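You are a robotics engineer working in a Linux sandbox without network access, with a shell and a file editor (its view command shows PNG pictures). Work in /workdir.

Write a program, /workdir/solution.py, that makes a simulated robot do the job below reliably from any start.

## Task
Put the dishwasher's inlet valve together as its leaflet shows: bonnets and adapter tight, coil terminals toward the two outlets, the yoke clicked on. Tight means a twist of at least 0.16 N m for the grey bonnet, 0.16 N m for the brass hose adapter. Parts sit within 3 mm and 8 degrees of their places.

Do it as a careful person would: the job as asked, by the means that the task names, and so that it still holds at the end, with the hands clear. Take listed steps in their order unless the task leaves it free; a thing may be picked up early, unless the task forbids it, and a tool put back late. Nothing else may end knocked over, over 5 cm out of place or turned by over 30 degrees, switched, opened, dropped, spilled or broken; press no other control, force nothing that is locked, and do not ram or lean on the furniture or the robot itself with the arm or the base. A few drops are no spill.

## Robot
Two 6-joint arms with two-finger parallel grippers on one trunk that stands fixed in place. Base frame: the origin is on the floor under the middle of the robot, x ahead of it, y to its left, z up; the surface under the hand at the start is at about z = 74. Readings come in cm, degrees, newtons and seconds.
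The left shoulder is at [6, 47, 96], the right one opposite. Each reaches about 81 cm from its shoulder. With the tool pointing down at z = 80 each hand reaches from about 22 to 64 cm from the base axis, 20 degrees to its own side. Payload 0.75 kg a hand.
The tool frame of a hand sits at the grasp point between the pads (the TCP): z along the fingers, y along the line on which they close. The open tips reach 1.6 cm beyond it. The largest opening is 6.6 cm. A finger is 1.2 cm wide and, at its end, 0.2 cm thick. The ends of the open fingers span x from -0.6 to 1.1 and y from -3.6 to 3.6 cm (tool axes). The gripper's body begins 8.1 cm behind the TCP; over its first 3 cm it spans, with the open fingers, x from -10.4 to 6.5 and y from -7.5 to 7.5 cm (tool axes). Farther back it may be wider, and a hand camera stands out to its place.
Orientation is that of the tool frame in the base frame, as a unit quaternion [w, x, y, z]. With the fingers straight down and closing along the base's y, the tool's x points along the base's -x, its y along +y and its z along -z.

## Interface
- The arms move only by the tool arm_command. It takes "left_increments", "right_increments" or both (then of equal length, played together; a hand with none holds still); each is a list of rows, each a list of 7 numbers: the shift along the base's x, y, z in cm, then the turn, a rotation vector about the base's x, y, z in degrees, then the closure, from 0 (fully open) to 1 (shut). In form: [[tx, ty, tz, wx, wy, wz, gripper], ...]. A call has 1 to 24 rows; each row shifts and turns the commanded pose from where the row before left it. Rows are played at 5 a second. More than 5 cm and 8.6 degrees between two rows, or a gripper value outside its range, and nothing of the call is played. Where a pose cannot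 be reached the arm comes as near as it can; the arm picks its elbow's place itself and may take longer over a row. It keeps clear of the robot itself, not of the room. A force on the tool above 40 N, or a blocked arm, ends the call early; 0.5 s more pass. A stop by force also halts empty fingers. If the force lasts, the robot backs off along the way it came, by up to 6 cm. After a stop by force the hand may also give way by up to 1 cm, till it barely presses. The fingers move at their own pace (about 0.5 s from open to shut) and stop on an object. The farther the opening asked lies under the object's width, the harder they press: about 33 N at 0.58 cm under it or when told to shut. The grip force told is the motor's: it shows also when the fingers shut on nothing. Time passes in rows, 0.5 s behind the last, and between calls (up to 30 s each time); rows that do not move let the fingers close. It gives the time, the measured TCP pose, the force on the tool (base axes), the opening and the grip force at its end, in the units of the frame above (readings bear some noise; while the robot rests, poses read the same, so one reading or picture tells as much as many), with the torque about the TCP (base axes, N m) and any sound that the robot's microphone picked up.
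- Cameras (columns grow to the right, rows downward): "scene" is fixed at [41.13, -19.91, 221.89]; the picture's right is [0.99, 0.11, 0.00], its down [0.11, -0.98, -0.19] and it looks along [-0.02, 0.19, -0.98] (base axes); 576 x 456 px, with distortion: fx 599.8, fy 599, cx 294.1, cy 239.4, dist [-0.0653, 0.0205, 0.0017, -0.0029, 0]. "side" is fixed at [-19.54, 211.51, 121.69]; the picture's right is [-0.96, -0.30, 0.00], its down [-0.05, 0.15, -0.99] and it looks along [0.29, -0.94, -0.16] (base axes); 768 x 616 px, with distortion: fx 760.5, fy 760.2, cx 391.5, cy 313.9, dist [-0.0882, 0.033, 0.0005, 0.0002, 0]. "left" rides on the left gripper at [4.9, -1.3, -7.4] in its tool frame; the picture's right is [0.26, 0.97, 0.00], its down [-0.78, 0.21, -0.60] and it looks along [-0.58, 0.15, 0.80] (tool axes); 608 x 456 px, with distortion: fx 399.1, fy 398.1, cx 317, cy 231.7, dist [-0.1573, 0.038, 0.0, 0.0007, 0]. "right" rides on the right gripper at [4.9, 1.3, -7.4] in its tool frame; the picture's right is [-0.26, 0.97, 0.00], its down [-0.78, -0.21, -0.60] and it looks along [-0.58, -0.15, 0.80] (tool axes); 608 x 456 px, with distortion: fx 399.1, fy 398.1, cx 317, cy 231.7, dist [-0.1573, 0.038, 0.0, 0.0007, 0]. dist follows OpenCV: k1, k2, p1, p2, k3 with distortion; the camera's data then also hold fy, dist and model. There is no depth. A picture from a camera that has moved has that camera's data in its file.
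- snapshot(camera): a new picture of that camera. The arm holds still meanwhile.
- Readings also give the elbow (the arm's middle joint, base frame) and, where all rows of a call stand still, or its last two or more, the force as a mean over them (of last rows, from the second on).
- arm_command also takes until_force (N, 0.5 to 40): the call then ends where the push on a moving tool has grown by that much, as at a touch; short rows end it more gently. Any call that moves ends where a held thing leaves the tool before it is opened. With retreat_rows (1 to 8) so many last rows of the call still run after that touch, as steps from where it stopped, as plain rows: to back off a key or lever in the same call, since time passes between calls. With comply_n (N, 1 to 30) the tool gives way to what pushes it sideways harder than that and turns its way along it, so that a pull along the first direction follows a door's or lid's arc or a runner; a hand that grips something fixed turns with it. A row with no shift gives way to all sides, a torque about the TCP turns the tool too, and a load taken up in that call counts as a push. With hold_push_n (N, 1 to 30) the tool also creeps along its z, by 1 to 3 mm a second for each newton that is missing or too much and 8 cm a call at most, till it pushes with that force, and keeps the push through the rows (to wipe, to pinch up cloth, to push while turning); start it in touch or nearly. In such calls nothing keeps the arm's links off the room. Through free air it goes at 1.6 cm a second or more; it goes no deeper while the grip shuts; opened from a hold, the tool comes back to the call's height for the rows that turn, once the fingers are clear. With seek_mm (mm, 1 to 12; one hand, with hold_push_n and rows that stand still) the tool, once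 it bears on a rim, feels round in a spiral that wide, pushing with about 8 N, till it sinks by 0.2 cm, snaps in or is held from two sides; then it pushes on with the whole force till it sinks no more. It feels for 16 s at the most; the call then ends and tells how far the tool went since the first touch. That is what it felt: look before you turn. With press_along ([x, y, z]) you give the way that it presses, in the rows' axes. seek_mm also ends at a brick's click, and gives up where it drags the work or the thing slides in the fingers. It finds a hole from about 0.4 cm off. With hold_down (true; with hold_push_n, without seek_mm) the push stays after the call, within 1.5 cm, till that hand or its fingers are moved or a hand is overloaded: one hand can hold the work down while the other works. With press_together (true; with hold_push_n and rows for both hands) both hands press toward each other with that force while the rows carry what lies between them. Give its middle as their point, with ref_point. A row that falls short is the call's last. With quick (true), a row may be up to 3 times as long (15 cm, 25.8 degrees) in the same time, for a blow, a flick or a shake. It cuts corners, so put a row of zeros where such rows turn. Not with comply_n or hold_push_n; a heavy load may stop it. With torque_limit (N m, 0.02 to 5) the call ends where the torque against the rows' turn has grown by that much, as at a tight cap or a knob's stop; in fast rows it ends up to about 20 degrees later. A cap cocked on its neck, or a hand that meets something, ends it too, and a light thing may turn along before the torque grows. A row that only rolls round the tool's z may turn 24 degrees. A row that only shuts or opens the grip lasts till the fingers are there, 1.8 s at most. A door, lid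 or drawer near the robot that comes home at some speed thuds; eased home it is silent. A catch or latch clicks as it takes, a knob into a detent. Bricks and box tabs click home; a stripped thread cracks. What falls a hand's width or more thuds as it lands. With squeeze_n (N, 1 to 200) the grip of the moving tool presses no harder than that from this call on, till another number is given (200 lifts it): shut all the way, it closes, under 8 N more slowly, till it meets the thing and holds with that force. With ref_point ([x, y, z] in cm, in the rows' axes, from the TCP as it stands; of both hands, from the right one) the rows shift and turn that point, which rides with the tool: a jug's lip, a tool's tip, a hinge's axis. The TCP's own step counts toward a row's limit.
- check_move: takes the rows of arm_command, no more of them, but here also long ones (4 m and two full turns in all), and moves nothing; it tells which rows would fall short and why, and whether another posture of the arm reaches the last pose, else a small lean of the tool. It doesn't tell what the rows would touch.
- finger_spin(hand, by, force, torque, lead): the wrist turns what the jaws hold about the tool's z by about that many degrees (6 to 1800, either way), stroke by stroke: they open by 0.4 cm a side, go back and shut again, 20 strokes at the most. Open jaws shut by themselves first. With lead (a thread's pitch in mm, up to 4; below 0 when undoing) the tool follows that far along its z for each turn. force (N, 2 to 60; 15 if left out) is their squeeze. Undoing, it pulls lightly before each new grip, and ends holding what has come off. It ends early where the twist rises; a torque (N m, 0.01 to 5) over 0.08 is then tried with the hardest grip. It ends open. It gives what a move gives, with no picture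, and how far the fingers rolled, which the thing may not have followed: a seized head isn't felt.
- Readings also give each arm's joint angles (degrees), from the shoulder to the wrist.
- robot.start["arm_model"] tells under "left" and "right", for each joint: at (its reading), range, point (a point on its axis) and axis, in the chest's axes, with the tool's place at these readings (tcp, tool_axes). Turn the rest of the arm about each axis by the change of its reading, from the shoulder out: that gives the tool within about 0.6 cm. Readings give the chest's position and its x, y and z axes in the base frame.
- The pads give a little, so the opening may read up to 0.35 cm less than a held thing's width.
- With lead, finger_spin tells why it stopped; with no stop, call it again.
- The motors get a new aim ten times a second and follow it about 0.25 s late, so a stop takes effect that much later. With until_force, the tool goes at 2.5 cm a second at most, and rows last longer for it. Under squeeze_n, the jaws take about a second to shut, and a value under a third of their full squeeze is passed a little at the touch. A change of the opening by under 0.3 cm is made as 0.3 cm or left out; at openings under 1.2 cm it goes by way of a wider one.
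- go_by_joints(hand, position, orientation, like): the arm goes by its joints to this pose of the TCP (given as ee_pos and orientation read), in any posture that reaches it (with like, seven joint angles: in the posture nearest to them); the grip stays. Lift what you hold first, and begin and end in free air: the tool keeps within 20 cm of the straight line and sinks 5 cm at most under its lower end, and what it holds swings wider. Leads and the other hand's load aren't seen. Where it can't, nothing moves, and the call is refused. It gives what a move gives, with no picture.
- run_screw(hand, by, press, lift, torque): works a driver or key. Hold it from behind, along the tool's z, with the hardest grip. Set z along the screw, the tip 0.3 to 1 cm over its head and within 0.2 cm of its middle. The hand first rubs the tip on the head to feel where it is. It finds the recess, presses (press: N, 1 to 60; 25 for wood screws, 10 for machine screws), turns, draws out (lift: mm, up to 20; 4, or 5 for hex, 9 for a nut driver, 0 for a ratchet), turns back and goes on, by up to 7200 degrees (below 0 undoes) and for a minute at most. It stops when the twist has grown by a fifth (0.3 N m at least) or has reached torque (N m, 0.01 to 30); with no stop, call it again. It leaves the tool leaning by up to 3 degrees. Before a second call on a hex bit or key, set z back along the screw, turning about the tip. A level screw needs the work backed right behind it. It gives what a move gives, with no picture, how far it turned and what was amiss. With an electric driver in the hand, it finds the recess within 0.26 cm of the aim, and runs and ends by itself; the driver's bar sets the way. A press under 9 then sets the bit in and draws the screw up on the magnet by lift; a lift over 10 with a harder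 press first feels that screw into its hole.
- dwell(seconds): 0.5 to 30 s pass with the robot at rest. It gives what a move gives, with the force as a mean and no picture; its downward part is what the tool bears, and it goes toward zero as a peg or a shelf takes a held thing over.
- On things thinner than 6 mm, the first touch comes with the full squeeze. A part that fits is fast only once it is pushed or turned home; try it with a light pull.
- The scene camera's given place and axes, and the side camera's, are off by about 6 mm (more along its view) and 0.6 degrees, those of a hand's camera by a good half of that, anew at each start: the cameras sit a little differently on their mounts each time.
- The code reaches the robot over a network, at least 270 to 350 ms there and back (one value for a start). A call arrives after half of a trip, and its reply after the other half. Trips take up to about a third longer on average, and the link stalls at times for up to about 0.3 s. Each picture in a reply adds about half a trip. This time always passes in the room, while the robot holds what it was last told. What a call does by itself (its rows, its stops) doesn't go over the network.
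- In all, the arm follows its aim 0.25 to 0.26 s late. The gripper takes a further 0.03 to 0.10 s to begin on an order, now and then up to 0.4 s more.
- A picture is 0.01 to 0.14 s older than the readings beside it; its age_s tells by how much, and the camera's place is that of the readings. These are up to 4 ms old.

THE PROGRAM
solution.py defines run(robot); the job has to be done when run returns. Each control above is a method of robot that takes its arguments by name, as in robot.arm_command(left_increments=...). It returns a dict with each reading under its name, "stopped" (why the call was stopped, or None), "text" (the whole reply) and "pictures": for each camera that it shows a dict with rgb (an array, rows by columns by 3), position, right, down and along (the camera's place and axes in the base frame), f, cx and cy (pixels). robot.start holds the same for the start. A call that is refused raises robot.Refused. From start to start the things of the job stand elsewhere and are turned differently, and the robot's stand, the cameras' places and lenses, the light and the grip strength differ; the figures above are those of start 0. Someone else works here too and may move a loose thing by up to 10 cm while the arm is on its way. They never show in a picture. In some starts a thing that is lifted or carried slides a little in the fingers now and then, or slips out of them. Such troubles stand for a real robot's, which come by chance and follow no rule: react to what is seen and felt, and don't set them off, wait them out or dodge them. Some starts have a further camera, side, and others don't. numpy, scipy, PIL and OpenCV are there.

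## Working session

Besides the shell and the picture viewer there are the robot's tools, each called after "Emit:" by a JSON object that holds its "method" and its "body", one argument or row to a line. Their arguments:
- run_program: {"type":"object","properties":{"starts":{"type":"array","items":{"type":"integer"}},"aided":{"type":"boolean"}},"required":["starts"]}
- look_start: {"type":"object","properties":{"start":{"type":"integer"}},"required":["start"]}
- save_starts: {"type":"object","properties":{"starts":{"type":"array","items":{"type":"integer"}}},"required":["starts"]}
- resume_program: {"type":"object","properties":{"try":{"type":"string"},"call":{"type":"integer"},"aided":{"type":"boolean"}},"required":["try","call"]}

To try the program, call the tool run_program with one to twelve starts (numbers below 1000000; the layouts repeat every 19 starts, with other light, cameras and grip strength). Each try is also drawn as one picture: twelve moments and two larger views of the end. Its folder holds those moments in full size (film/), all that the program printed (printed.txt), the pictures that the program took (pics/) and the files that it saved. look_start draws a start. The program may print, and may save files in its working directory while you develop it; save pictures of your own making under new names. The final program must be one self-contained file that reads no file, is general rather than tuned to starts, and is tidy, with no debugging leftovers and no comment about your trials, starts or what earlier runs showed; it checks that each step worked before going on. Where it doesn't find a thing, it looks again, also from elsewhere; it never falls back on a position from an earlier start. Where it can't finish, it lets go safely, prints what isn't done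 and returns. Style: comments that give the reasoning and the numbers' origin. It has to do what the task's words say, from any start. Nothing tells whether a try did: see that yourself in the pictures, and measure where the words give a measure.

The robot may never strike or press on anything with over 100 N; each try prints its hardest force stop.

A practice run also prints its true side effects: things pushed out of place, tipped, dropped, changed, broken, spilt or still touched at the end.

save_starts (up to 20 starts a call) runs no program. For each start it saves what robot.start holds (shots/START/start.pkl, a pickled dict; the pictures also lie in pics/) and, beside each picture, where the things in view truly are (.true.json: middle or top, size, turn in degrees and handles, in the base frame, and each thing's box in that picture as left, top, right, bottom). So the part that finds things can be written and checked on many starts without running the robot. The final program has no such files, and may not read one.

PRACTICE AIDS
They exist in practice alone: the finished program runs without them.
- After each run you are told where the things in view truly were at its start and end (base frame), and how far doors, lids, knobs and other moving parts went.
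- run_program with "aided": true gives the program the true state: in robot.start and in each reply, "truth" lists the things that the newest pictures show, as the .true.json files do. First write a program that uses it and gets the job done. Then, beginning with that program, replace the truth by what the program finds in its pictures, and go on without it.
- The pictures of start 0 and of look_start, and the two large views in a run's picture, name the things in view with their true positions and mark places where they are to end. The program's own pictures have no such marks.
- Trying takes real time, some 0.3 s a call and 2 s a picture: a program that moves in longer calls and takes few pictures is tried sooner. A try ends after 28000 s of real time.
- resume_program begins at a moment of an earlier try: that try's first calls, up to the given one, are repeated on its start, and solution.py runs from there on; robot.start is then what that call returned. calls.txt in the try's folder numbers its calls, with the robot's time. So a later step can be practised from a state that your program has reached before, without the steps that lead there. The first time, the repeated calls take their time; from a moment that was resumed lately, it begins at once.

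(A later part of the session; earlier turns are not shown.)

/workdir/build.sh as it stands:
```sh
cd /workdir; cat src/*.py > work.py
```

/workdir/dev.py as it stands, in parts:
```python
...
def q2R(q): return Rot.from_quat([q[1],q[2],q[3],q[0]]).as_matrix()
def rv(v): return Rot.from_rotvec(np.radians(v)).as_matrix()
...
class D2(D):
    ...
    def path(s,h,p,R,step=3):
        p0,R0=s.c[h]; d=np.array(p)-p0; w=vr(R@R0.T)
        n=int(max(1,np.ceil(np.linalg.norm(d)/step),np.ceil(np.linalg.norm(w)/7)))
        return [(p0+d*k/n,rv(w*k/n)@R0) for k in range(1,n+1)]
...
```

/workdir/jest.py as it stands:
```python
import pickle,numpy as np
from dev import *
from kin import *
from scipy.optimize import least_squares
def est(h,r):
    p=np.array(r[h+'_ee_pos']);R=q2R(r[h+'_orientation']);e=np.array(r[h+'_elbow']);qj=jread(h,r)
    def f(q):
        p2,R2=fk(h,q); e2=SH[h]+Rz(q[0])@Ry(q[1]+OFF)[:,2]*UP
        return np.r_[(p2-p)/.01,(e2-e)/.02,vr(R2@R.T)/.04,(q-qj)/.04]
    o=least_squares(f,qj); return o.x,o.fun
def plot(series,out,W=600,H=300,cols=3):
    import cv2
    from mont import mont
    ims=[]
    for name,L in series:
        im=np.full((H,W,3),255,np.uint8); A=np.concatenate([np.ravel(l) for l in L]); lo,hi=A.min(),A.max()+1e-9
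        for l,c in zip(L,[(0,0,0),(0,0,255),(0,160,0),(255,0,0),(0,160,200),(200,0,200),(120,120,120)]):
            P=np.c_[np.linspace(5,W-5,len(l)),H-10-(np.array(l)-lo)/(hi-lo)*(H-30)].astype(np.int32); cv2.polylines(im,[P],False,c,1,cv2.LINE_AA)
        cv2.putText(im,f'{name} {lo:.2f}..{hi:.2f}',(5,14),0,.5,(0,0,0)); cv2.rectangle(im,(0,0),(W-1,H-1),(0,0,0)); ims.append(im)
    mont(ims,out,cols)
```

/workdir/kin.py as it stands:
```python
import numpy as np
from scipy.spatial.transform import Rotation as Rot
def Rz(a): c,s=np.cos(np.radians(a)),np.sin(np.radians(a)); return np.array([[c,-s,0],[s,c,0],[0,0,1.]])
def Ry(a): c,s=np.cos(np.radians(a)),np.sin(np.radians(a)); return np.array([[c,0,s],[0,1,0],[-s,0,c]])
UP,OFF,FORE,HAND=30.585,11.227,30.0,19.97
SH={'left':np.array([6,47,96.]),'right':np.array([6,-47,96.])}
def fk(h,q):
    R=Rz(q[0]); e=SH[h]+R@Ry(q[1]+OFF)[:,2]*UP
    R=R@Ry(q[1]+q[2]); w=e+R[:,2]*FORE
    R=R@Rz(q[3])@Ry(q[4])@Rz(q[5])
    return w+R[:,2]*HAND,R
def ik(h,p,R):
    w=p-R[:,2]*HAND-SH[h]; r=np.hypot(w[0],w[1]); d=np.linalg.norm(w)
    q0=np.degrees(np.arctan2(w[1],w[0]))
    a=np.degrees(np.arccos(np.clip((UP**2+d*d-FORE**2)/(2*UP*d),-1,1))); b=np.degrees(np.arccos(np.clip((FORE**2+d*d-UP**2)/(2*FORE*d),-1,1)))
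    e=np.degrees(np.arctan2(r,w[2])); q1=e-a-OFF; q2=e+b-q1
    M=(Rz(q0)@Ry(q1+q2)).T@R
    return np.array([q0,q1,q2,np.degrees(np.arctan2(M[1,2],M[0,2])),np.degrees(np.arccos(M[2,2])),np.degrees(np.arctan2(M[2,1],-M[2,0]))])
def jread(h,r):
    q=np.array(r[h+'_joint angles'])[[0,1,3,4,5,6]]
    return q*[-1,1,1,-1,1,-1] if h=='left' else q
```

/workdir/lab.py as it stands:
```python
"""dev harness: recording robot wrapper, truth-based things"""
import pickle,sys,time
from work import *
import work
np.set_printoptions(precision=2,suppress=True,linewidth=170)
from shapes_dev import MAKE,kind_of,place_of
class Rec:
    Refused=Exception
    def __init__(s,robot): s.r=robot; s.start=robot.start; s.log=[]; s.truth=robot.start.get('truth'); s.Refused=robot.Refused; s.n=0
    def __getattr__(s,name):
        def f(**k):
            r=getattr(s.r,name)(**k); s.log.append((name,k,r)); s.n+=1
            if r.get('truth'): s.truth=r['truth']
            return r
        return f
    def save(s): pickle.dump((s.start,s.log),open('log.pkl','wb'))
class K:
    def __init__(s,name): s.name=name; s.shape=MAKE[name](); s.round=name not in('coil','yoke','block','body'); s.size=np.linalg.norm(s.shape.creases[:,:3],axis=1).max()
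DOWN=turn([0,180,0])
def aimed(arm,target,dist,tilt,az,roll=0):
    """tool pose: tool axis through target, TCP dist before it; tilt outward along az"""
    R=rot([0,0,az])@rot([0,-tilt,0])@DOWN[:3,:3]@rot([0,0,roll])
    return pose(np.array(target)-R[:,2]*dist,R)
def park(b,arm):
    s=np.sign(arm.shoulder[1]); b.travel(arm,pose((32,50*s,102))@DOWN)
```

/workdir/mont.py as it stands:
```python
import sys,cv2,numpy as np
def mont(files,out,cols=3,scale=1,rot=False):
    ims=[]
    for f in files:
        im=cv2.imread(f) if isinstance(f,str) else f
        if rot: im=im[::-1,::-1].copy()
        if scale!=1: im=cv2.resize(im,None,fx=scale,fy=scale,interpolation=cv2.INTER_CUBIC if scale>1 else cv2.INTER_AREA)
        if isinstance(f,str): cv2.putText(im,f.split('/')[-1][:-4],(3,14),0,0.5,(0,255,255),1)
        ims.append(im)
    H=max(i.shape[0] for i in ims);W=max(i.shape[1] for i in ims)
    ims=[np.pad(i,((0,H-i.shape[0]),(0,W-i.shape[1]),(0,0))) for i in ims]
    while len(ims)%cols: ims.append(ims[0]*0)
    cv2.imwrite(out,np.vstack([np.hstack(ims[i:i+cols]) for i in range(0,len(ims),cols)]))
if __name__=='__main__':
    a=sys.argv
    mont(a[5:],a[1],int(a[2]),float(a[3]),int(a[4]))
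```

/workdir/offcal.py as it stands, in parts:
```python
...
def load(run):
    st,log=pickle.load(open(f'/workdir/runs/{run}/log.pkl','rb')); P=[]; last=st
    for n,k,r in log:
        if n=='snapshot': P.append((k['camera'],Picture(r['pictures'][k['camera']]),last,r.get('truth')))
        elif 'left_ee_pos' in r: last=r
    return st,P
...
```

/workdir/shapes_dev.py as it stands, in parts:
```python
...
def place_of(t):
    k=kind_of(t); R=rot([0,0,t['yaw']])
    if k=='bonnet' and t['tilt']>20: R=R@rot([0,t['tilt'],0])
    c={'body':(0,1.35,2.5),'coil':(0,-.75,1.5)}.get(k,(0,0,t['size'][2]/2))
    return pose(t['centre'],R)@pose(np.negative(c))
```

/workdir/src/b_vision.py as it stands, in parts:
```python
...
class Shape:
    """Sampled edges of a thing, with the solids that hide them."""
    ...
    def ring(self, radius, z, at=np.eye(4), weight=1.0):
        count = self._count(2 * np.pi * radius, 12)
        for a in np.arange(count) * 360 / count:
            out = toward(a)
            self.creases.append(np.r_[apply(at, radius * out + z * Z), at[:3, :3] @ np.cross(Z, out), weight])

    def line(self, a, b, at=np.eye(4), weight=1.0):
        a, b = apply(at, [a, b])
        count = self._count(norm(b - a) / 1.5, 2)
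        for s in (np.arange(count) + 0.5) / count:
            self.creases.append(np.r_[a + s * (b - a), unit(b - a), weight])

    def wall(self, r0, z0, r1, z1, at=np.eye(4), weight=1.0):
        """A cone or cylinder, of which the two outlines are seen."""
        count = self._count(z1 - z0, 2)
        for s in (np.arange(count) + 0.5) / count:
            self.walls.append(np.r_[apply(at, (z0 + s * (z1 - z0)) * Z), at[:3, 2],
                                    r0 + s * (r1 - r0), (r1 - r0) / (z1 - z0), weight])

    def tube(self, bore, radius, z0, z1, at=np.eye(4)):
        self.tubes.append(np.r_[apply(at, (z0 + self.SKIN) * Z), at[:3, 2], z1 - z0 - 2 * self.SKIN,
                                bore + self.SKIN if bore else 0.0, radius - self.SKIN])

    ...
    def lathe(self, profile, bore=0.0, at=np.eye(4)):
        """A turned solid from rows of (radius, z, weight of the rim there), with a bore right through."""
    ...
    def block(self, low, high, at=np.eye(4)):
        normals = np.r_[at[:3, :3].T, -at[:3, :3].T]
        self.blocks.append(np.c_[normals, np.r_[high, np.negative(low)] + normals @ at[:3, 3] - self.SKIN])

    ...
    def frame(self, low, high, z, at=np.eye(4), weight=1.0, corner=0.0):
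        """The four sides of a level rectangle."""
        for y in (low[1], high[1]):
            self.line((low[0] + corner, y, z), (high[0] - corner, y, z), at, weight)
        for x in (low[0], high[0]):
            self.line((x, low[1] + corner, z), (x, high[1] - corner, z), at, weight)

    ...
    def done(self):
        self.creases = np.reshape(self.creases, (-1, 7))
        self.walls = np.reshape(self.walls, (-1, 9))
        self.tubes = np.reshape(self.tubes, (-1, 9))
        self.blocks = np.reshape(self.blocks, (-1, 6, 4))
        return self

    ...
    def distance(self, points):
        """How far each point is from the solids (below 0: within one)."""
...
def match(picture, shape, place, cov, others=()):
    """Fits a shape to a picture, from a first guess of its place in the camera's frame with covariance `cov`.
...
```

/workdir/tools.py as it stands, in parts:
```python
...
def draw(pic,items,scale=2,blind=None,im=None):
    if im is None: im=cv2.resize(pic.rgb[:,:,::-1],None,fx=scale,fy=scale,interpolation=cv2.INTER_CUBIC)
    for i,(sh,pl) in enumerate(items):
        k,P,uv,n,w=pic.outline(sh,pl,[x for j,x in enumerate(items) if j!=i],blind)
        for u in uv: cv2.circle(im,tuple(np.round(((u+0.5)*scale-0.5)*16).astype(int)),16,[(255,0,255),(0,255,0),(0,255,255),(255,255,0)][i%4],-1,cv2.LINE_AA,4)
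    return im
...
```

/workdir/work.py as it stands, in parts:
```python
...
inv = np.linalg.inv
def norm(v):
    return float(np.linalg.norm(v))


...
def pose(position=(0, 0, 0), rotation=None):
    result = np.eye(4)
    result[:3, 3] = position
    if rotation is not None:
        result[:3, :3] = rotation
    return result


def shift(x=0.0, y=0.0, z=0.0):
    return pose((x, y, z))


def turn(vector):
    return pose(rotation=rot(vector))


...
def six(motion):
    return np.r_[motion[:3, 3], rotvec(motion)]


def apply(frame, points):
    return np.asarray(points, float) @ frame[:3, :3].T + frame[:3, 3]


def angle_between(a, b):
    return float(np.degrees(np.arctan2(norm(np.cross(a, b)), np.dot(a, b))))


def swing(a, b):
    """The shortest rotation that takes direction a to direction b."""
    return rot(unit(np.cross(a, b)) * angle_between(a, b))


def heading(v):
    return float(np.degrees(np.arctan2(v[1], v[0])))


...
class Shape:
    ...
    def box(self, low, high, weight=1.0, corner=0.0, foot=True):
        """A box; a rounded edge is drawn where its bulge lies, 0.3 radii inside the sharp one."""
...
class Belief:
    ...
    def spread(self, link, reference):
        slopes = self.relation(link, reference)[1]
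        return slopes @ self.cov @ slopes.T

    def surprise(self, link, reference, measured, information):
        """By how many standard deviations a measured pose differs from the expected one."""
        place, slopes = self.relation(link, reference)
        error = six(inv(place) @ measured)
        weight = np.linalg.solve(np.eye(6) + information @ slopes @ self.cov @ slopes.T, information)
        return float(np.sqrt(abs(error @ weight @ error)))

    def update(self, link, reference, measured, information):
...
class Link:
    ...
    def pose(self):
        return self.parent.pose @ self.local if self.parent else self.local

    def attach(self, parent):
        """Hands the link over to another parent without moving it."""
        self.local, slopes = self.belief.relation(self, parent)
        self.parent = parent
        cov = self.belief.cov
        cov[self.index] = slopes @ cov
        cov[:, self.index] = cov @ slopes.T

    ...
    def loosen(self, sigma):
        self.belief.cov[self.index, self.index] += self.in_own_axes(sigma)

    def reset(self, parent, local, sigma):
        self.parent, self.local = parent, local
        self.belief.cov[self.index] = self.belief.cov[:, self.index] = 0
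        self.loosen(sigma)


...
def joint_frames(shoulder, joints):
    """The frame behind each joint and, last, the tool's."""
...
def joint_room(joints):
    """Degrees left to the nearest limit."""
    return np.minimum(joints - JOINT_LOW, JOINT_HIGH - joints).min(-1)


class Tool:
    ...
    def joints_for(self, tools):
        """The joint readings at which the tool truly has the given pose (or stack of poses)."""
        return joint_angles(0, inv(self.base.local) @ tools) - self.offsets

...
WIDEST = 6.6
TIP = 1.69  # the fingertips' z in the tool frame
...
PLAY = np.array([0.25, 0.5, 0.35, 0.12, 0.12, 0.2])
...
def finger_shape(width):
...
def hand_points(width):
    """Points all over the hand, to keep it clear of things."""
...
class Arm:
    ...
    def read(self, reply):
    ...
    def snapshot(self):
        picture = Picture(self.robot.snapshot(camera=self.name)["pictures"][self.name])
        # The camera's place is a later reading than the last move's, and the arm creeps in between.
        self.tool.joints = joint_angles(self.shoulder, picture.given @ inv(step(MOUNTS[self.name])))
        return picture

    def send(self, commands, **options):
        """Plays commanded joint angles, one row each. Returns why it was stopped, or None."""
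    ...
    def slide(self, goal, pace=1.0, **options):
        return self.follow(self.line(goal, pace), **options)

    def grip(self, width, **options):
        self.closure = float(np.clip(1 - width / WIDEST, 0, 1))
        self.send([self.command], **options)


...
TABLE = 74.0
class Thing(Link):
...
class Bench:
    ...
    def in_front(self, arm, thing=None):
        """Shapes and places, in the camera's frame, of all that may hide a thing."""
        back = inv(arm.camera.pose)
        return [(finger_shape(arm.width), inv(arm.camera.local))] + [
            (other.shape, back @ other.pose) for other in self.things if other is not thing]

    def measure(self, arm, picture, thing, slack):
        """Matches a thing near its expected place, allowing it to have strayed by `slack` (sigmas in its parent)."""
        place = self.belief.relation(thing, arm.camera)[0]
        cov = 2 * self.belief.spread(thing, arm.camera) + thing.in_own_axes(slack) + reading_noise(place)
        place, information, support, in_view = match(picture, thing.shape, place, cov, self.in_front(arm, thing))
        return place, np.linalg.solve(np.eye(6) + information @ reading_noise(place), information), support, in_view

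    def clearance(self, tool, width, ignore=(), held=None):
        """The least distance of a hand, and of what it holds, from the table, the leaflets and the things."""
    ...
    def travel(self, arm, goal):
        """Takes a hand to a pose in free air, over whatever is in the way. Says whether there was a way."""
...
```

View /workdir/v/a.png

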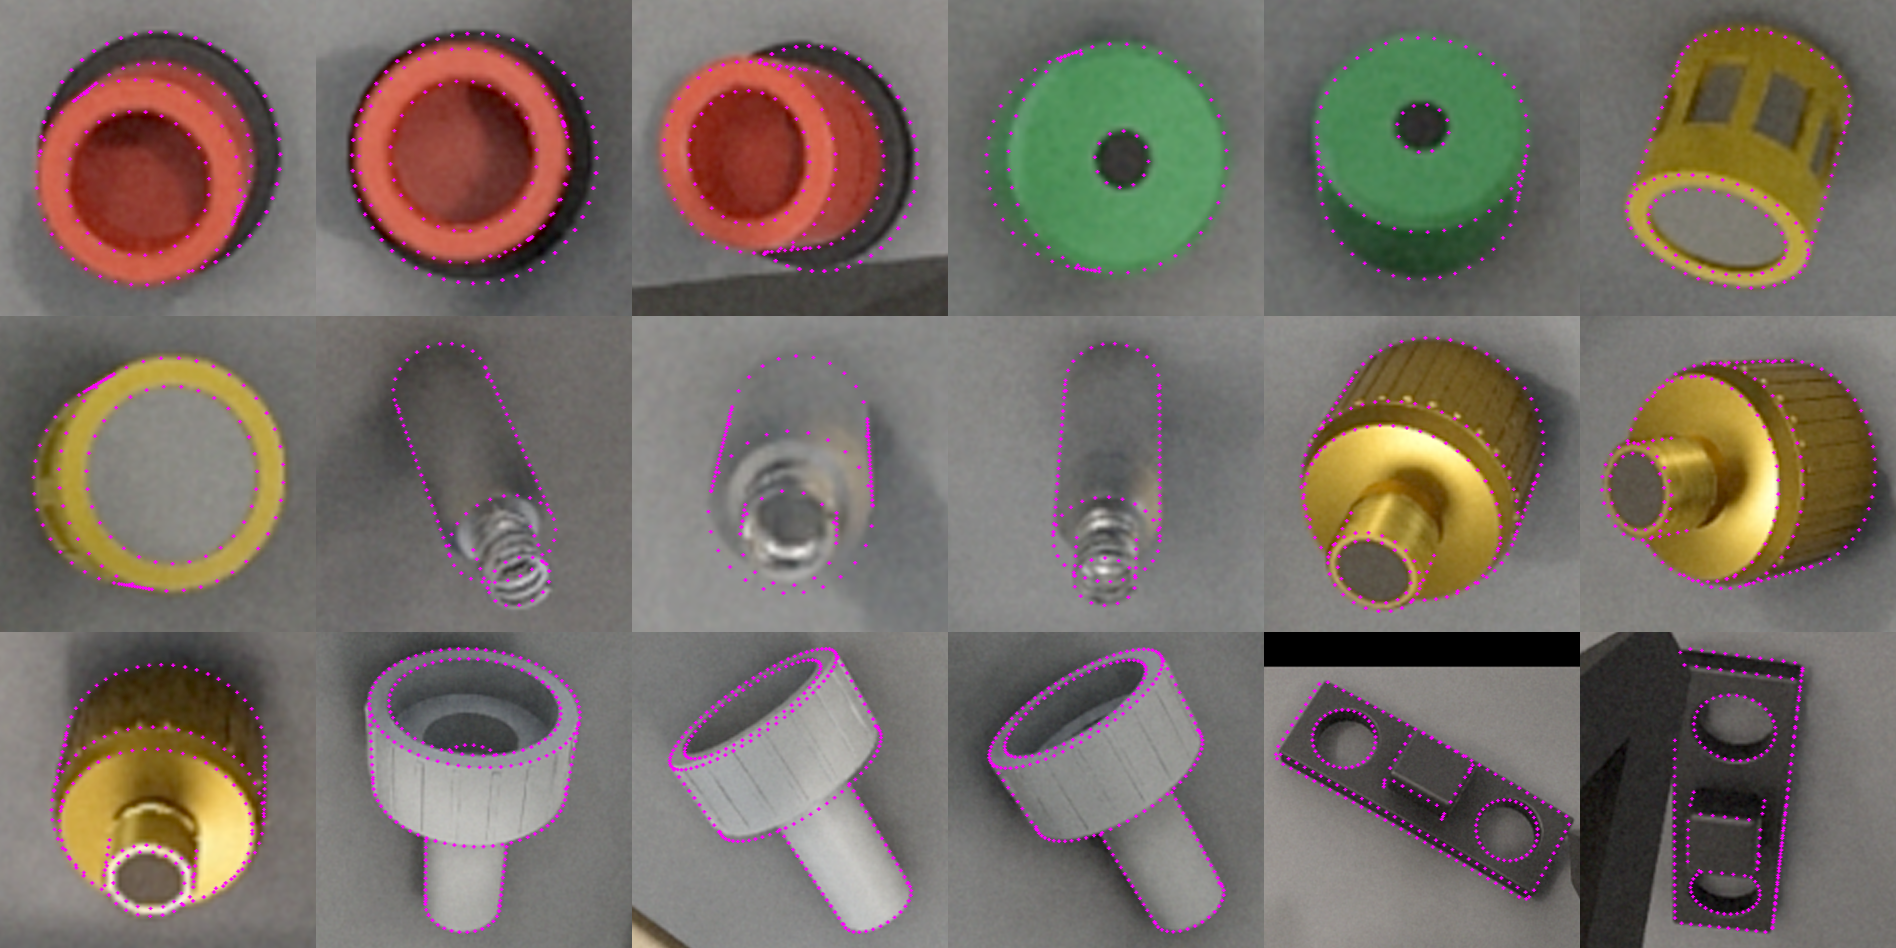

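```bash
cd /workdir && cat > src/e_parts.py <<'E'


# ----------------------------------------------------------------------------
# The parts, as measured in calibrated hand-camera pictures. A part's frame has
# its origin under its middle and z up as it stands in the valve. The body's
# origin lies between the two seats, with the outlets toward -y.
# ----------------------------------------------------------------------------
INLET, SEATS = (0.0, 5.4), ((-3.0, 0.0), (3.0, 0.0))
PLATE_TOP, SEAT_FLOOR, SEAT_RIM, INLET_RIM = 0.3, 2.83, 3.4, 5.0


def body_shape():
    s = Shape()
    s.block((-6.2, -2.6, 0), (6.2, 7.4, PLATE_TOP))
    s.frame((-6.2, -2.6), (6.2, 7.4), PLATE_TOP)
    s.block((-3, -1.07, 0), (3, 1.07, 1.86))
    s.block((-0.97, 0, 0), (0.97, 5.4, 1.87))
    for side, seat in zip((-1, 1), SEATS):
        for y in (-1.4, 6.0):
            s.ring(0.275, PLATE_TOP, shift(5.2 * side, y))
        s.line((-3, 1.07 * side, 1.86), (3, 1.07 * side, 1.86), weight=0.5)
        s.line((0.97 * side, 1.07, 1.87), (0.97 * side, 5.4, 1.87), weight=0.5)
        at = shift(*seat)
        s.lathe([(1.79, PLATE_TOP, 1), (1.79, 2.2, 0), (1.6, SEAT_FLOOR, 0)], at=at)
        s.tube(1.28, 1.6, SEAT_FLOOR - 0.1, SEAT_RIM, at)
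        s.wall(1.72, 2.5, 1.72, 3.3, at)
        s.ring(1.6, SEAT_RIM, at)
        s.ring(1.28, SEAT_RIM, at)
        s.ring(0.385, SEAT_FLOOR, at, weight=2)
        s.lathe([(0.6, 1.8, 0), (0.6, 3.4, 0), (0.55, 4.4, 0), (0.5, 4.71, 1)], at=at @ shift(z=1.23) @ turn(90 * X))
    at = shift(*INLET)
    s.lathe([(1.44, PLATE_TOP, 1), (1.44, 2.5, 0)], at=at)
    s.tube(1.01, 1.26, 2.4, INLET_RIM, at)
    s.wall(1.33, 3.8, 1.33, 4.9, at)
    s.ring(1.26, INLET_RIM, at)
    s.ring(1.01, INLET_RIM, at)
    return s.done()


def restrictor_shape():
    s = Shape(0.15)
    s.lathe([(0.95, 0.08, 1), (0.95, 1.21, 1)])
    s.ring(0.235, 1.31, weight=2)
    return s.done()


def strainer_shape():
    s = Shape(0.15)
    s.lathe([(0.96, 0.08, 1), (0.96, 2.0, 1)])
    s.ring(0.735, 2.0)
    return s.done()


def adapter_shape():
    s = Shape(0.2)
    s.lathe([(1.72, 0.1, 1), (1.72, 2.13, 0.5)], bore=1.36)
    s.lathe([(1.55, 1.9, 0), (1.55, 2.15, 0), (1.55, 2.5, 1), (0.69, 2.9, 0), (0.69, 3.85, 0.5)])
    s.ring(0.55, 3.85)
    s.ring(1.36, 0.0)
    return s.done()


def diaphragm_shape():
    s = Shape(0.15)
    s.lathe([(1.2, 0.1, 0), (1.2, 0.15, 1), (1.2, 0.2, 0)])
    s.tube(0, 1.1, 0, 0.3)
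    s.tube(0, 0.94, 0, 0.6)
    s.lathe([(0.945, 0.4, 1), (0.945, 1.6, 1)], bore=0.66)
    s.ring(0.66, 1.6)
    return s.done()


def plunger_shape():
    s = Shape(0.15)
    s.lathe([(0.595, 0.08, 0.5), (0.595, 3.15, 0.3), (0.33, 3.2, 0), (0.33, 3.92, 2)])
    return s.done()


def bonnet_shape():
    s = Shape(0.2)
    s.lathe([(2.13, 0.05, 1), (2.13, 1.95, 1)], bore=1.73)
    s.ring(1.73, 0.0)
    s.tube(0.7, 2.13, 1.3, 1.95)
    s.lathe([(0.955, 2.0, 0.3), (0.955, 5.9, 1)])
    return s.done()


def coil_shape():
    s = Shape(0.2)
    s.box((-1.82, -1.82, 0), (1.82, 1.82, 3), corner=0.16)
    s.box((-1.11, -2.34, 1.3), (1.11, -1.7, 2.6), 0.5, 0.16)
    s.block((-0.6, -3.3, 1.69), (0.6, -2.3, 2.29))
    for side in (-1, 1):
        s.ring(1.035, 1.5 + 1.5 * side)
        for z in (1.69, 2.29):
            s.line((0.58 * side, -2.34, z), (0.58 * side, -3.3, z))
        for y in (-1.1, 1.1):
            s.line((1.81 * side, y, 0.1), (1.81 * side, y, 2.9))
    return s.done()


def yoke_shape():
    s = Shape(0.2)
    s.box((-4.72, -1.5, 0), (4.72, 1.5, 0.78), corner=0.05)
    s.box((-1.09, -0.97, 0.78), (1.09, 0.97, 1.95), 0.5, 0.15, foot=False)
    for seat in SEATS:
        s.ring(1.02, 0.78, shift(*seat))
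        s.ring(1.02, 0.0, shift(*seat))
    return s.done()


def block_shape():
    s = Shape(0.3)
    s.box((-4.03, -1.82, 0), (4.03, 1.82, 1.62), corner=0.1)
    for x in (-2.2, 2.2):
        s.ring(0.68, 1.62, shift(x))
    return s.done()


class Kind:
    """A kind of part.

    grips: where the fingers may take it, as (point, closing axis or None for any radius, width); the first
    is the one for fitting it. rests: how else than upright it can lie, as (rotation vector, moves to right it).
    """

    def __init__(self, name, shape, colour, grips=(), rests=(), screws=False):
        self.name, self.shape, self.colour, self.grips, self.screws = name, shape, colour, grips, screws
        self.round = bool(grips) and grips[0][1] is None
        self.points = shape.creases[:, :3]
        self.middle = (self.points.min(0) + self.points.max(0)) / 2
        self.size = np.linalg.norm(self.points, axis=1).max()
        self.rests = [(np.eye(4), 0)]
        for vector, moves in rests:
            # Each rest is placed with the part's middle over the origin.
            tipped = turn(vector) @ pose(-self.middle)
            self.rests.append((shift(z=-apply(tipped, self.points)[:, 2].min()) @ tipped, moves))


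def round_kind(name, shape, colour, grips, lying, screws=False, upside_down=True):
    return Kind(name, shape, colour, [((0, 0, z), None, width) for z, width in grips],
                [(lying * Y, 1)] + [(180 * Y, 2)] * upside_down, screws)


def coil_kind(colour):
    return Kind(colour + " coil", coil_shape(), colour, [((0, 0, 2.0), X, 3.62), ((0, 1.2, 1.5), Z, 3.0)],
                [(-90 * X, 1), (180 * X, 2), (90 * Y, 2), (-90 * Y, 2)])


BODY = Kind("body", body_shape(), "white", [((*INLET, 4.0), X, 2.66), ((*INLET, 4.0), Y, 2.66)])
RESTRICTOR = round_kind("restrictor", restrictor_shape(), "green", [(0.95, 1.9), (0.65, 1.9)], 90)
STRAINER = round_kind("strainer", strainer_shape(), "yellow", [(1.55, 1.92), (1.0, 1.92)], 90)
ADAPTER = round_kind("adapter", adapter_shape(), "brass", [(1.4, 3.44)], 90, screws=True, upside_down=False)
DIAPHRAGM = round_kind("diaphragm", diaphragm_shape(), "red", [(1.2, 1.89)], 100)
PLUNGER = round_kind("plunger", plunger_shape(), "steel", [(2.2, 1.19), (1.6, 1.19)], 90, upside_down=False)
BONNET = round_kind("bonnet", bonnet_shape(), "grey", [(4.3, 1.91), (3.3, 1.91), (1.1, 4.26)], 107, screws=True,
                    upside_down=False)
BLUE_COIL, ORANGE_COIL = coil_kind("blue"), coil_kind("orange")
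YOKE = Kind("yoke", yoke_shape(), "black", [((0, 0, 1.5), Y, 1.94), ((0, 0, 1.5), X, 2.18)], [(180 * X, 2), (90 * X, 1), (-90 * X, 1)])
BLOCK = Kind("plunger block", block_shape(), "wood")
E
cat > src/i_plan.py <<'E'


# ----------------------------------------------------------------------------
# Choosing grasps
# ----------------------------------------------------------------------------
DOWN = turn(180 * Y)
STAND_OFF = 4.5  # the hand stops this far short of a grasp to look at the part
HAND_CORNERS = np.array([(x, y, z) for x in (-10.4, 6.5) for y in (-7.5, 7.5) for z in (-7.6, -14)])


class Grasps:
    """All the ways to take one kind of part, as tool poses in the part's frame."""

    def __init__(self, kind):
        rows = []
        for number, (point, axis, width) in enumerate(kind.grips):
            closing = np.eye(4) if axis is None else pose(rotation=swing(Y, axis))
            # What is screwed is held on the roll axis; the rest in the middle of the fingertips.
            pad_x = 0.05 if kind.screws else 0.33
            for depth in (0.6, 0.35, 0.1):
                for pitch in range(-180, 180, 15):
                    for flip in (0,) if kind.round else (0, 180):
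                        tool = (pose(point) @ closing @ turn(pitch * Y) @ DOWN @ turn(flip * Z)
                                @ shift(-pad_x, 0, depth - TIP))
                        if kind.shape.distance(apply(tool, hand_points(width + 0.3))).min() > 0.03:
                            rows += [(tool, spin, width, number, abs(pitch), 25 * (0.6 - depth) + 3 * number)
                                     for spin in (range(0, 360, 15) if kind.round else (0,))]
        self.unspun, spins, self.width, self.number, self.pitch, self.cost = map(np.array, zip(*rows))
        self.tools = np.array([turn(spin * Z) for spin in spins]) @ self.unspun


def opening_for(width):
    return min(width + 1.5, WIDEST)


def pose_cost(arm, tools, widths):
    """How awkward each of a stack of tool poses is; infinite where the arm or the table rules it out."""
    backed, raised = tools @ shift(z=-STAND_OFF), shift(z=3) @ tools
    joints = arm.tool.joints_for(tools)
    room = np.min([joint_room(joints), *(joint_room(arm.tool.joints_for(t)) for t in (backed, raised))], 0)
    up = tools[..., 2, :]
    tips = (up[..., 3] + TIP * up[..., 2] + np.minimum(-0.12 * up[..., 0], 0.86 * up[..., 0])
            - np.abs(up[..., 1]) * (np.minimum(widths + 1.5, WIDEST) / 2 + 0.23))
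    body = up[..., 3] + (up[..., :3] @ HAND_CORNERS.T).min(-1)
    tilt = np.degrees(np.arccos(np.clip(-up[..., 2], -1, 1)))
    # The pads turn a part that they don't meet squarely, and the closing axis has to be nearly level for that.
    cost = (tilt + 150 * np.abs(up[..., 1]) + 100 / (room.clip(min=0) + 3)
            + 0.04 * np.abs(joints[..., 5]) + 0.1 * np.abs(joints[..., 3]))
    return np.where((room > 1) & (tips > TABLE + 0.15) & (body > TABLE + 1) & (tilt < 62), cost, np.inf)


def cheapest(costs, limit=400):
    """Indices of the finite costs, cheapest first."""
    order = np.argsort(costs, axis=None)[:limit]
    return [np.unravel_index(i, costs.shape) for i in order if np.isfinite(costs.flat[i])]
E
cat >> lab.py <<'E'
KINDS={'inlet valve body':BODY,'green flow restrictor':RESTRICTOR,'yellow strainer':STRAINER,'brass hose adapter':ADAPTER,'red diaphragm':DIAPHRAGM,'steel plunger':PLUNGER,'grey bonnet':BONNET,'blue coil':BLUE_COIL,'orange coil':ORANGE_COIL,'black yoke':YOKE,'plunger block':BLOCK}
E
sed -i 's/^DOWN=turn.*$//' lab.py; sh build.sh; python3 - <<'E'
from lab import *
import time
for k in KINDS.values():
    if k.grips:
        t=time.time(); g=Grasps(k); print(k.name,len(g.tools),sorted(set(g.pitch[g.number==0])),round(time.time()-t,2),[r[0][2,3].round(2) for r in k.rests])
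E
```

```text
body 179 [np.int64(0), np.int64(15), np.int64(30), np.int64(45), np.int64(60), np.int64(75), np.int64(90), np.int64(105), np.int64(120), np.int64(135), np.int64(150), np.int64(165), np.int64(180)] 0.24 [np.float64(0.0)]
restrictor 3456 [np.int64(0), np.int64(15), np.int64(30), np.int64(45), np.int64(60), np.int64(75), np.int64(90), np.int64(105), np.int64(120), np.int64(135), np.int64(150), np.int64(165), np.int64(180)] 0.08 [np.float64(0.0), np.float64(0.95), np.float64(1.31)]
strainer 3456 [np.int64(0), np.int64(15), np.int64(30), np.int64(45), np.int64(60), np.int64(75), np.int64(90), np.int64(105), np.int64(120), np.int64(135), np.int64(150), np.int64(165), np.int64(180)] 0.08 [np.float64(0.0), np.float64(0.96), np.float64(2.0)]
adapter 1728 [np.int64(0), np.int64(15), np.int64(30), np.int64(45), np.int64(60), np.int64(75), np.int64(90), np.int64(105), np.int64(120), np.int64(135), np.int64(150), np.int64(165), np.int64(180)] 0.05 [np.float64(0.0), np.float64(1.72)]
diaphragm 1728 [np.int64(0), np.int64(15), np.int64(30), np.int64(45), np.int64(60), np.int64(75), np.int64(90), np.int64(105), np.int64(120), np.int64(135), np.int64(150), np.int64(165), np.int64(180)] 0.04 [np.float64(0.0), np.float64(1.21), np.float64(1.6)]
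plunger 3456 [np.int64(0), np.int64(15), np.int64(30), np.int64(45), np.int64(60), np.int64(75), np.int64(90), np.int64(105), np.int64(120), np.int64(135), np.int64(150), np.int64(165), np.int64(180)] 0.09 [np.float64(0.0), np.float64(0.6)]
bonnet 3912 [np.int64(0), np.int64(15), np.int64(30), np.int64(45), np.int64(60), np.int64(75), np.int64(90), np.int64(105), np.int64(120)] 0.12 [np.float64(0.0), np.float64(2.64)]
blue coil 288 [np.int64(0), np.int64(15), np.int64(30), np.int64(45), np.int64(60), np.int64(75), np.int64(90), np.int64(105), np.int64(120), np.int64(135), np.int64(150), np.int64(165), np.int64(180)] 0.11 [np.float64(0.0), np.float64(1.77), np.float64(3.0), np.float64(1.81), np.float64(1.81)]
orange coil 288 [np.int64(0), np.int64(15), np.int64(30), np.int64(45), np.int64(60), np.int64(75), np.int64(90), np.int64(105), np.int64(120), np.int64(135), np.int64(150), np.int64(165), np.int64(180)] 0.11 [np.float64(0.0), np.float64(1.77), np.float64(3.0), np.float64(1.81), np.float64(1.81)]
yoke 100 [np.int64(0), np.int64(15), np.int64(30), np.int64(45), np.int64(60), np.int64(75)] 0.1 [np.float64(0.0), np.float64(1.91), np.float64(1.48), np.float64(1.48)]
```

```bash
cd /workdir && cat > exp.py <<'E'
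from lab import *
from tools import draw
class Lab:
    def __init__(s,robot,arms=('left',)):
        s.R=Rec(robot); s.b=b=Bench(s.R); s.G={}; s.nv=0
        for t in s.R.truth:
            if t['name'] in KINDS: b.things.append(Thing(b.belief,KINDS[t['name']],place_of(t),.08))
        s.far=max(t.pose[0,3] for t in b.things)+6; b.frontier=s.frontier
        s.body=s.get(BODY); cov0=b.belief.cov.copy(); M=[]
        for h in arms:
            arm=b.arms[h]; park(b,b.arms['right' if h=='left' else 'left']); c=s.body.pose[:3,3]+Z*2; hd=heading(c-arm.shoulder)
            for i,(d,tl,az,roll) in enumerate([(17,25,0,0),(15,15,50,60),(12,20,-50,-90),(10,10,0,90),(9,35,0,-150),(8,0,0,-30),(8,25,60,150)]):
                for extra in (0,10,20,30):
                    T=aimed(arm,c,d,tl+extra,hd+az*(1-extra/40),roll)
                    if b.travel(arm,T): break
                else: continue
                pic=arm.snapshot()
                if not any(m[0] is arm for m in M):
                    pl,inf,su,v=match(pic,finger_shape(6.6),inv(arm.camera.local),b.belief.spread(arm.tool,arm.camera)); M.append((arm,arm.joints,arm.tool,pl,inf)); b.belief.update(arm.tool,arm.camera,pl,inf); print('fingers %.2f'%su,end=' ')
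                pl,inf,su,v=b.measure(arm,pic,s.body,np.zeros(6)); print('%.2f'%su,end=' ')
                if su>.5: M.append((arm,arm.joints,s.body,pl,inf)); b.belief.update(s.body,arm.camera,pl,inf)
            print()
        now={a:a.joints for a in b.arms.values()}
        for it in range(3):
            b.belief.cov=cov0.copy()
            for arm,q,t,pl,inf in M: arm.tool.joints=q; b.belief.update(t,arm.camera,pl,inf)
        for a,q in now.items(): a.tool.joints=q
    def frontier(s,y): return np.full(np.shape(y),s.far)
    def get(s,k,i=0): return [t for t in s.b.things if t.kind is k][i]
    def truth(s,t):
        c=apply(t.pose,t.kind.middle); L=[x for x in s.R.truth if KINDS.get(x['name']) is t.kind]
        return min(L,key=lambda x:norm(x['centre']-c)) if L else None
    def look(s,arm,*focus,tag=''):
        b=s.b; pic=arm.snapshot(); out=[]
        for t in focus:
            slack=np.array([.15,.01,.15,.5,4,.5]) if t is arm.held else np.array([.1,.1,0,0,0,0 if t.kind.round else 1]) if t.parent is None else np.array([.05,.05,.2,2,2,0])
            pl,inf,su,v=b.measure(arm,pic,t,slack); z=b.belief.surprise(t,arm.camera,pl,inf); p0=t.pose
            if su>.35 and v>.15:
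                if z>4: t.loosen(slack*2)
                b.belief.update(t,arm.camera,pl,inf)
            out.append(f'{t.kind.name} s{su:.2f} v{v:.2f} z{z:.1f} d{(t.pose-p0)[:3,3]*10}')
        s.nv+=1; cv2.imwrite(f'look{s.nv:03d}.png',draw(pic,b.in_front(arm),1)); print(f' look{s.nv} {tag}',*out); return pic
    def st(s,arm,tag,T=None):
        r=arm.reply; print(f' [{s.R.n}] {tag}',(arm.pose-T)[:3,3]*10 if T is not None else arm.pose[:3,3],'tilt %.1f'%angle_between(arm.pose[:3,2],(T if T is not None else DOWN)[:3,2]),'F',arm.force,'T',arm.torque,'w',arm.width,r[arm.name+'_grip_force'],r['stopped'] or '',*[l for l in r['text'].split('\n') if not l.startswith(('left_','right_','chest','t:','left joints','right joints','stopped'))])
    def settle(s,arm,T,tol=.06,ztol=.12,n=6):
        for i in range(n):
            e=(T-arm.pose)[:3,3]
            if norm(e[:2])<tol and abs(e[2])<ztol: break
            d=arm.tool.joints_for(T)-arm.joints; lead=arm.command-arm.joints; want=arm.bias+PLAY*np.sign(d)
            lead=np.where(abs(d)>.06,np.where((lead-want)*d>0,lead,want),lead)
            arm.send([arm.joints+np.where(abs(d)>.06,d,0)+lead]*2)
        return i
    def grasps(s,k):
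        if k not in s.G: s.G[k]=Grasps(k)
        return s.G[k]
    def clear(s,t,T,w): return min(s.b.clearance(T@shift(z=-d),opening_for(w),ignore=[t]) +(0 if d==0 else 0) for d in (0,1.5,3,STAND_OFF))
    def direct(s,arm,t,goal,maxpitch=30,number=0):
        g=s.grasps(t.kind); c=pose_cost(arm,t.pose@g.tools,g.width)+g.cost+np.where((g.pitch<=maxpitch)&(g.number==number),0,np.inf)
        spins=[turn(a*Z) for a in (range(0,360,15) if t.kind.round else (0,))]
        c2=np.array([pose_cost(arm,goal@sp@(g.unspun if t.kind.round else g.tools),g.width) for sp in spins]).T
        memo={}
        for i,j in cheapest(c[:,None]+c2,4000):
            if i not in memo: memo[i]=s.clear(t,t.pose@g.tools[i],g.width[i])>.15
            if not memo[i]: continue
            T=goal@spins[j]@g.unspun[i]
            if s.b.clearance(T,g.width[i]+.6,ignore=[t])>.12: return g.tools[i],g.width[i],T@inv(g.tools[i])
    def pick(s,arm,t,G,w,squeeze=12):
        b=s.b; arm.closure=1-opening_for(w)/WIDEST
        if not b.travel(arm,t.pose@G@shift(z=-STAND_OFF)): print('no way'); return
        s.look(arm,t); arm.slide(t.pose@G@shift(z=-1.5),.8); s.look(arm,t)
        T=t.pose@G; arm.slide(T,.4); s.st(arm,'arrived',T); n=s.settle(arm,T,.12,.1); s.st(arm,f'settled {n}',T)
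        arm.grip(0,squeeze_n=squeeze); s.st(arm,'shut',T)
        t.attach(arm.tool); arm.held=t; t.loosen([.04,.3,.03,1,1,2]); ideal=t.local.copy(); c=apply(t.local,t.kind.grips[0][0]); ideal[1,3]-=c[1]
        a=t.local[:3,:3].T@Y; inf=np.zeros((6,6)); inf[:3,:3]=np.outer(a,a)/.02**2; b.belief.update(t,arm.tool,ideal,inf)
        arm.slide(shift(z=2.5)@arm.pose,.7); s.look(arm,t,tag='held'); print('  in hand',six(t.local@G),'truth',s.truth(t)['centre'],apply(t.pose,t.kind.middle)); return True
    def tool_for(s,arm,goal): return goal@inv(arm.held.local)
    def release(s,arm,parent,extra=1.0):
        t=arm.held; arm.grip(arm.width+extra); t.attach(parent); arm.held=None
    def rel(s,t):
        x=s.truth(t); y=s.truth(s.body); return x and y and (apply(inv(place_of(y)),x['centre']),x['tilt'],x['yaw']-y['yaw'],{k:v for k,v in x.items() if k not in('name','centre','size','yaw','tilt','foot_top_z','box')})
    def insert(s,arm,t,at,mouth,depth,seat,maxpitch=30,number=0,keep=False,squeeze=12,yaw=0):
        b=s.b; print('==',t.kind.name)
        p=s.direct(arm,t,s.body.pose@shift(*at,mouth-depth)@turn(yaw*Z),maxpitch,number)
        if p is None: print('no direct'); return
        G,w,goal=p; spin=pose(rotation=(inv(s.body.pose)@goal)[:3,:3])
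        if not s.pick(arm,t,G,w,squeeze): return
        TT=lambda z:s.tool_for(arm,s.body.pose@shift(*at,z)@spin)
        if not b.travel(arm,TT(mouth+2.2)): print('no way'); return
        s.look(arm,s.body,t); arm.slide(TT(mouth+.9),.4); s.look(arm,s.body,t)
        arm.slide(TT(mouth+.25),.2); s.st(arm,'hover',TT(mouth+.25)); n=s.settle(arm,TT(mouth+.25),.04,.15); s.st(arm,f'settled {n}',TT(mouth+.25))
        arm.slide(TT(mouth-depth),.15); s.st(arm,'down',TT(mouth-depth)); s.look(arm,s.body,t); print('  rel',s.rel(t))
        if (arm.pose-TT(mouth-depth))[2,3]>max(depth-.2,.15):
            arm.send([arm.command]*3,hold_push_n=5,seek_mm=4,press_along=[0,0,-1]); arm.command=arm.joints.copy(); s.st(arm,'seek',TT(mouth-depth)); s.look(arm,s.body,t); print('  rel',s.rel(t))
        if keep: return True
        s.release(arm,s.body); arm.slide(shift(z=3)@arm.pose,1); t.reset(s.body,shift(*at,seat)@spin,[.05,.05,.1,2,2,0 if t.kind.round else 3]); s.look(arm,s.body,t); print('  rel',s.rel(t),t.local[:3,3]); return True
    def dump(s,name):
        R=s.R; r,log=R.r,R.log; R.r=None; R.log=[]; st=R.start; R.start=None; ref=R.Refused; R.Refused=None
        pickle.dump(s,open(f'{name}.pkl','wb')); R.r,R.log,R.start,R.Refused=r,log,st,ref; print('checkpoint',name,'call',R.n)
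def resume(robot,path):
    s=pickle.load(open(path,'rb')); s.R.r=robot; s.R.start=robot.start; s.R.Refused=robot.Refused
    for t in s.b.things: t.kind=next(k for k in KINDS.values() if k.name==t.kind.name); t.shape=t.kind.shape
    s.G={}; return s
E
python3 - <<'E'
s=open('/workdir/lab.py').read()
s=s.replace("    def __getattr__(s,name):\n","    def __getattr__(s,name):\n        if name.startswith('_'): raise AttributeError(name)\n")
open('/workdir/lab.py','w').write(s)
E
cat > solution.py <<'E'
import sys; sys.path.insert(0,'/workdir')
from exp import *
def run(robot):
    s=Lab(robot); a=s.b.arms['left']
    try:
        s.insert(a,s.get(RESTRICTOR),INLET,5,.4,1.7)
        s.insert(a,s.get(STRAINER),INLET,5,.8,3.0)
        s.insert(a,s.get(DIAPHRAGM,0),SEATS[0],3.4,.5,2.83)
        s.insert(a,s.get(DIAPHRAGM,1),SEATS[1],3.4,.5,2.83)
        s.dump('c1')
    finally: s.R.save()
E
```

```text
(no output)
```

Emit:
{"method": "run_program", "body": {
  "starts": [0],
  "aided": true
}}

```text
start 0: the program ran to its end; ended at 115 s after 51 calls; force stops 0; side effects: inlet strainer is still touched; picture: runs/009_start0/film.png
truly, at the start (base frame, cm): inlet valve body middle [40.6, 12.3, 76.5], turned -89.0 degrees; red diaphragm middle [31.3, 17.3, 74.8], turned 175.0 degrees; steel plunger middle [28.5, 31.7, 76.0], turned 86.0 degrees; blue coil middle [35.7, -5.3, 75.5], turned -98.0 degrees; red diaphragm middle [24.3, 15.8, 74.8], turned 96.0 degrees; steel plunger middle [29.3, -5.3, 76.0], turned 122.0 degrees; orange coil middle [44.0, 23.2, 75.5], turned -178.0 degrees; green flow restrictor middle [50.4, 14.1, 74.6], turned -44.0 degrees; yellow strainer middle [53.4, 3.7, 75.0], turned 19.0 degrees; grey bonnet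 middle [55.0, 20.3, 75.7], turned -84.0 degrees; grey bonnet middle [50.5, 29.5, 75.7], turned 150.0 degrees; black yoke middle [44.6, -14.8, 75.0], turned -29.0 degrees; brass hose adapter middle [28.1, 4.6, 75.9], turned 35.0 degrees; plunger block middle [37.5, 28.8, 74.8], turned -95.0 degrees; brown starter box inner wall middle [36.1, -26.8, 74.1], turned to 0.0 degrees (shut 90.0, open 0.0); brown starter box wall top middle [36.1, -29.3, 74.1], turned to -0.0 degrees (shut 90.0, open 0.0)
truly, at the end (base frame, cm): inlet valve body middle [40.6, 12.0, 76.5], turned -87.0 degrees; red diaphragm middle [31.3, 17.3, 74.8], turned 175.0 degrees; steel plunger middle [28.5, 31.7, 76.0], turned 86.0 degrees; blue coil middle [35.7, -5.3, 75.5], turned -98.0 degrees; red diaphragm middle [24.3, 15.8, 74.8], turned 96.0 degrees; steel plunger middle [29.3, -5.3, 76.0], turned 122.0 degrees; orange coil middle [44.0, 23.2, 75.5], turned -178.0 degrees; green flow restrictor middle [44.6, 12.2, 77.3], turned -1.0 degrees; yellow strainer middle [53.2, 3.9, 76.7], turned 18.0 degrees; grey bonnet middle [55.0, 20.3, 75.7], turned -84.0 degrees; grey bonnet middle [50.5, 29.5, 75.7], turned 150.0 degrees; black yoke middle [44.6, -14.8, 75.0], turned -29.0 degrees; brass hose adapter middle [28.1, 4.6, 75.9], turned 35.0 degrees; valve leaflet middle [71.5, 10.8, 87.3], turned -98.0 degrees; brown starter box back wall middle [36.1, -50.8, 74.1], turned to -0.0 degrees (shut 90.0, open 0.0); plunger block middle [37.5, 28.8, 74.8], turned -95.0 degrees
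truly, parts that move: brown starter box inner wall turns from 90 (shut) to 0 (open) degrees: 0 at the start, 0 to 0 on the way, 0 at the end; brown starter box wall top turns from 90 (shut) to 0 (open) degrees: -0 at the start, -0 to -0 on the way, -0 at the end; brown starter box back wall turns from 90 (shut) to 0 (open) degrees: -0 at the start, -0 to -0 on the way, -0 at the end; brown starter box right back ear turns from 90 (shut) to 0 (open) degrees: 0 at the start, 0 to 0 on the way, 0 at the end
fingers 0.95 0.88 0.84 0.86 0.86 0.87 0.82 
== restrictor
 look1  restrictor s0.94 v1.00 z1.5 d[0.12 0.19 0.02]
 look2  restrictor s0.88 v1.00 z1.9 d[-0.09  0.1   0.02]
 [20] arrived [-0.03  0.7  -0.67] tilt 0.2 F [ 0.9 -0.6  2.4] T [0.02 0.1  0.08] w 3.41 0.1 
 [20] settled 0 [-0.03  0.7  -0.67] tilt 0.2 F [ 0.9 -0.6  2.4] T [0.02 0.1  0.08] w 3.41 0.1 
 [21] shut [-2.94  2.16 -4.26] tilt 0.7 F [-3.3  3.   2.5] T [0.03 0.01 0.05] w 1.83 9.8 
 look3 held restrictor s0.83 v1.00 z1.2 d[-0.06  0.09  0.12]
  in hand [-0.18 -0.01 -0.46 -0.45 -1.21 -0.18] truth [49.8, 14.3, 76.4] [49.83 14.36 76.43]
 look4  body s0.81 v0.83 z1.6 d[-0.09  0.18 -0.01] restrictor s0.71 v1.00 z0.5 d[-0.03  0.02  0.03]
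 look5  body s0.80 v0.81 z1.8 d[-0.06  0.04 -0.01] restrictor s0.71 v1.00 z0.3 d[-0.02  0.01  0.01]
 [28] hover [ 0.94 -2.67  0.26] tilt 0.9 F [-2.9  2.8  2.2] T [-0.02  0.    0.08] w 1.83 9.3 
 [34] settled 5 [-0.27  3.4  -1.15] tilt 0.7 F [-2.   0.5 -2.3] T [-0.04 -0.02  0.08] w 1.83 9.8 
 [35] down [3.16 0.43 4.04] tilt 0.9 F [-5.   4.5  8. ] T [ 0.18  0.03 -0.08] w 1.83 9.8 
 look6  body s0.79 v0.78 z0.8 d[-0.  0. -0.] restrictor s0.73 v1.00 z1.2 d[-0.02  0.03  0.07]
  rel (array([-0.02,  5.65,  5.6 ]), 1, 90.0, {})
 [37] seek [-0.14 -1.78  2.29] tilt 1.0 F [-6.1  1.5  8.4] T [0.13 0.1  0.1 ] w 1.83 10.2  the left tool went since the first touch: [-0.33, -0.18, -0.18]
 look7  body s0.76 v0.78 z19.3 d[ 0.54 -3.27 -0.  ] restrictor s0.73 v1.00 z4.3 d[-0.5   0.45  1.21]
  rel (array([0.01, 5.35, 5.5 ]), 1, 86.0, {})
 look8  body s0.82 v0.86 z1.0 d[ 0.12 -0.06  0.  ] restrictor s0.84 v0.44 z6.4 d[ 0.67 -0.16  7.91]
  rel (array([0.01, 5.35, 3.3 ]), 0, 86.0, {}) [0.02 5.46 2.49]
== strainer
 look9  strainer s0.91 v1.01 z1.5 d[ 0.81 -0.37  0.  ]
 look10  strainer s0.92 v1.00 z1.3 d[-0.01 -0.08 -0.  ]
 [47] arrived [ 2.36  4.05 -0.58] tilt 0.4 F [-10.7  10.4   2.1] T [-0.01  0.08  0.  ] w 3.45 0.0 
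 [48] settled 1 [0.04 0.16 0.34] tilt 0.2 F [-2.9  3.5 -0.6] T [-0.1  -0.03 -0.06] w 3.45 0.2 
 [49] shut [-1.45 -0.05 -0.55] tilt 0.2 F [-1.2  2.5  0.3] T [ 0.06 -0.04 -0.06] w 1.83 10.0 
 look11 held strainer s0.89 v0.90 z0.8 d[0.01 0.03 0.03]
  in hand [ 0.17 -0.   -0.02 -0.04 -0.49 -0.02] truth [53.2, 3.9, 76.6] [53.24  3.87 76.64]
no way
== diaphragm
no way
== diaphragm
no way
checkpoint c1 call 51
```

```bash
cd /workdir && python3 - <<'E'
from jest import *
import work as W
st,log=pickle.load(open('runs/007_start0/log.pkl','rb'))
p,R=np.array(st['left_ee_pos']),q2R(st['left_orientation']); Q=[];C=[];TAU=[];E=[]
for name,k,r,s in log:
    if 'left_increments' not in k: continue
    for row in k['left_increments']: p=p+row[:3]; R=rv(row[3:6])@R
    q=est('left',r)[0]; Q.append(q); C.append(ik('left',p,R))
    *F,T=W.joint_frames(SH['left'],q); f=np.array(r['left_force']); m=np.array(r['left_wrist_torque'])
    TAU.append([(x[:3,:3]@a)@(np.cross(T[:3,3]-x[:3,3],f)/100+m) for x,a in zip(F,W.JOINT_AXES)])
Q=np.array(Q)[1:];C=np.array(C)[1:];TAU=np.array(TAU)[1:]
S=[]
for j in range(6):
    k=np.polyfit(TAU[:,j],C[:,j]-Q[:,j],1); print(j,k,np.corrcoef(TAU[:,j],C[:,j]-Q[:,j])[0,1],TAU[:,j].min(),TAU[:,j].max())
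    S+=[(f'q{j}',[C[:,j],Q[:,j],Q[:,j]+np.polyval(k,TAU[:,j])]),(f'tau{j}',[TAU[:,j]])]
plot(S,'v/a.png',cols=2,W=800,H=220)
E
```

```text
0 [-0.12 -0.18] -0.2144825692639867 -0.637863822751567 0.6945247217055878
1 [-0.31 -0.38] -0.5286876051956523 -1.6912443270826774 1.5292317807543445
2 [-0.07 -0.55] -0.47460240029780676 -2.2736186398002998 2.5638266615879663
3 [-0.32  0.1 ] -0.2524018621047599 -0.23723398010743055 0.31278290990621316
4 [-0.15  0.52] -0.5101281447793653 -1.5080926191304598 1.530255917791361
5 [ 0.22 -0.18] 0.08026766060222822 -0.10028791154073079 0.09995196816303069
```

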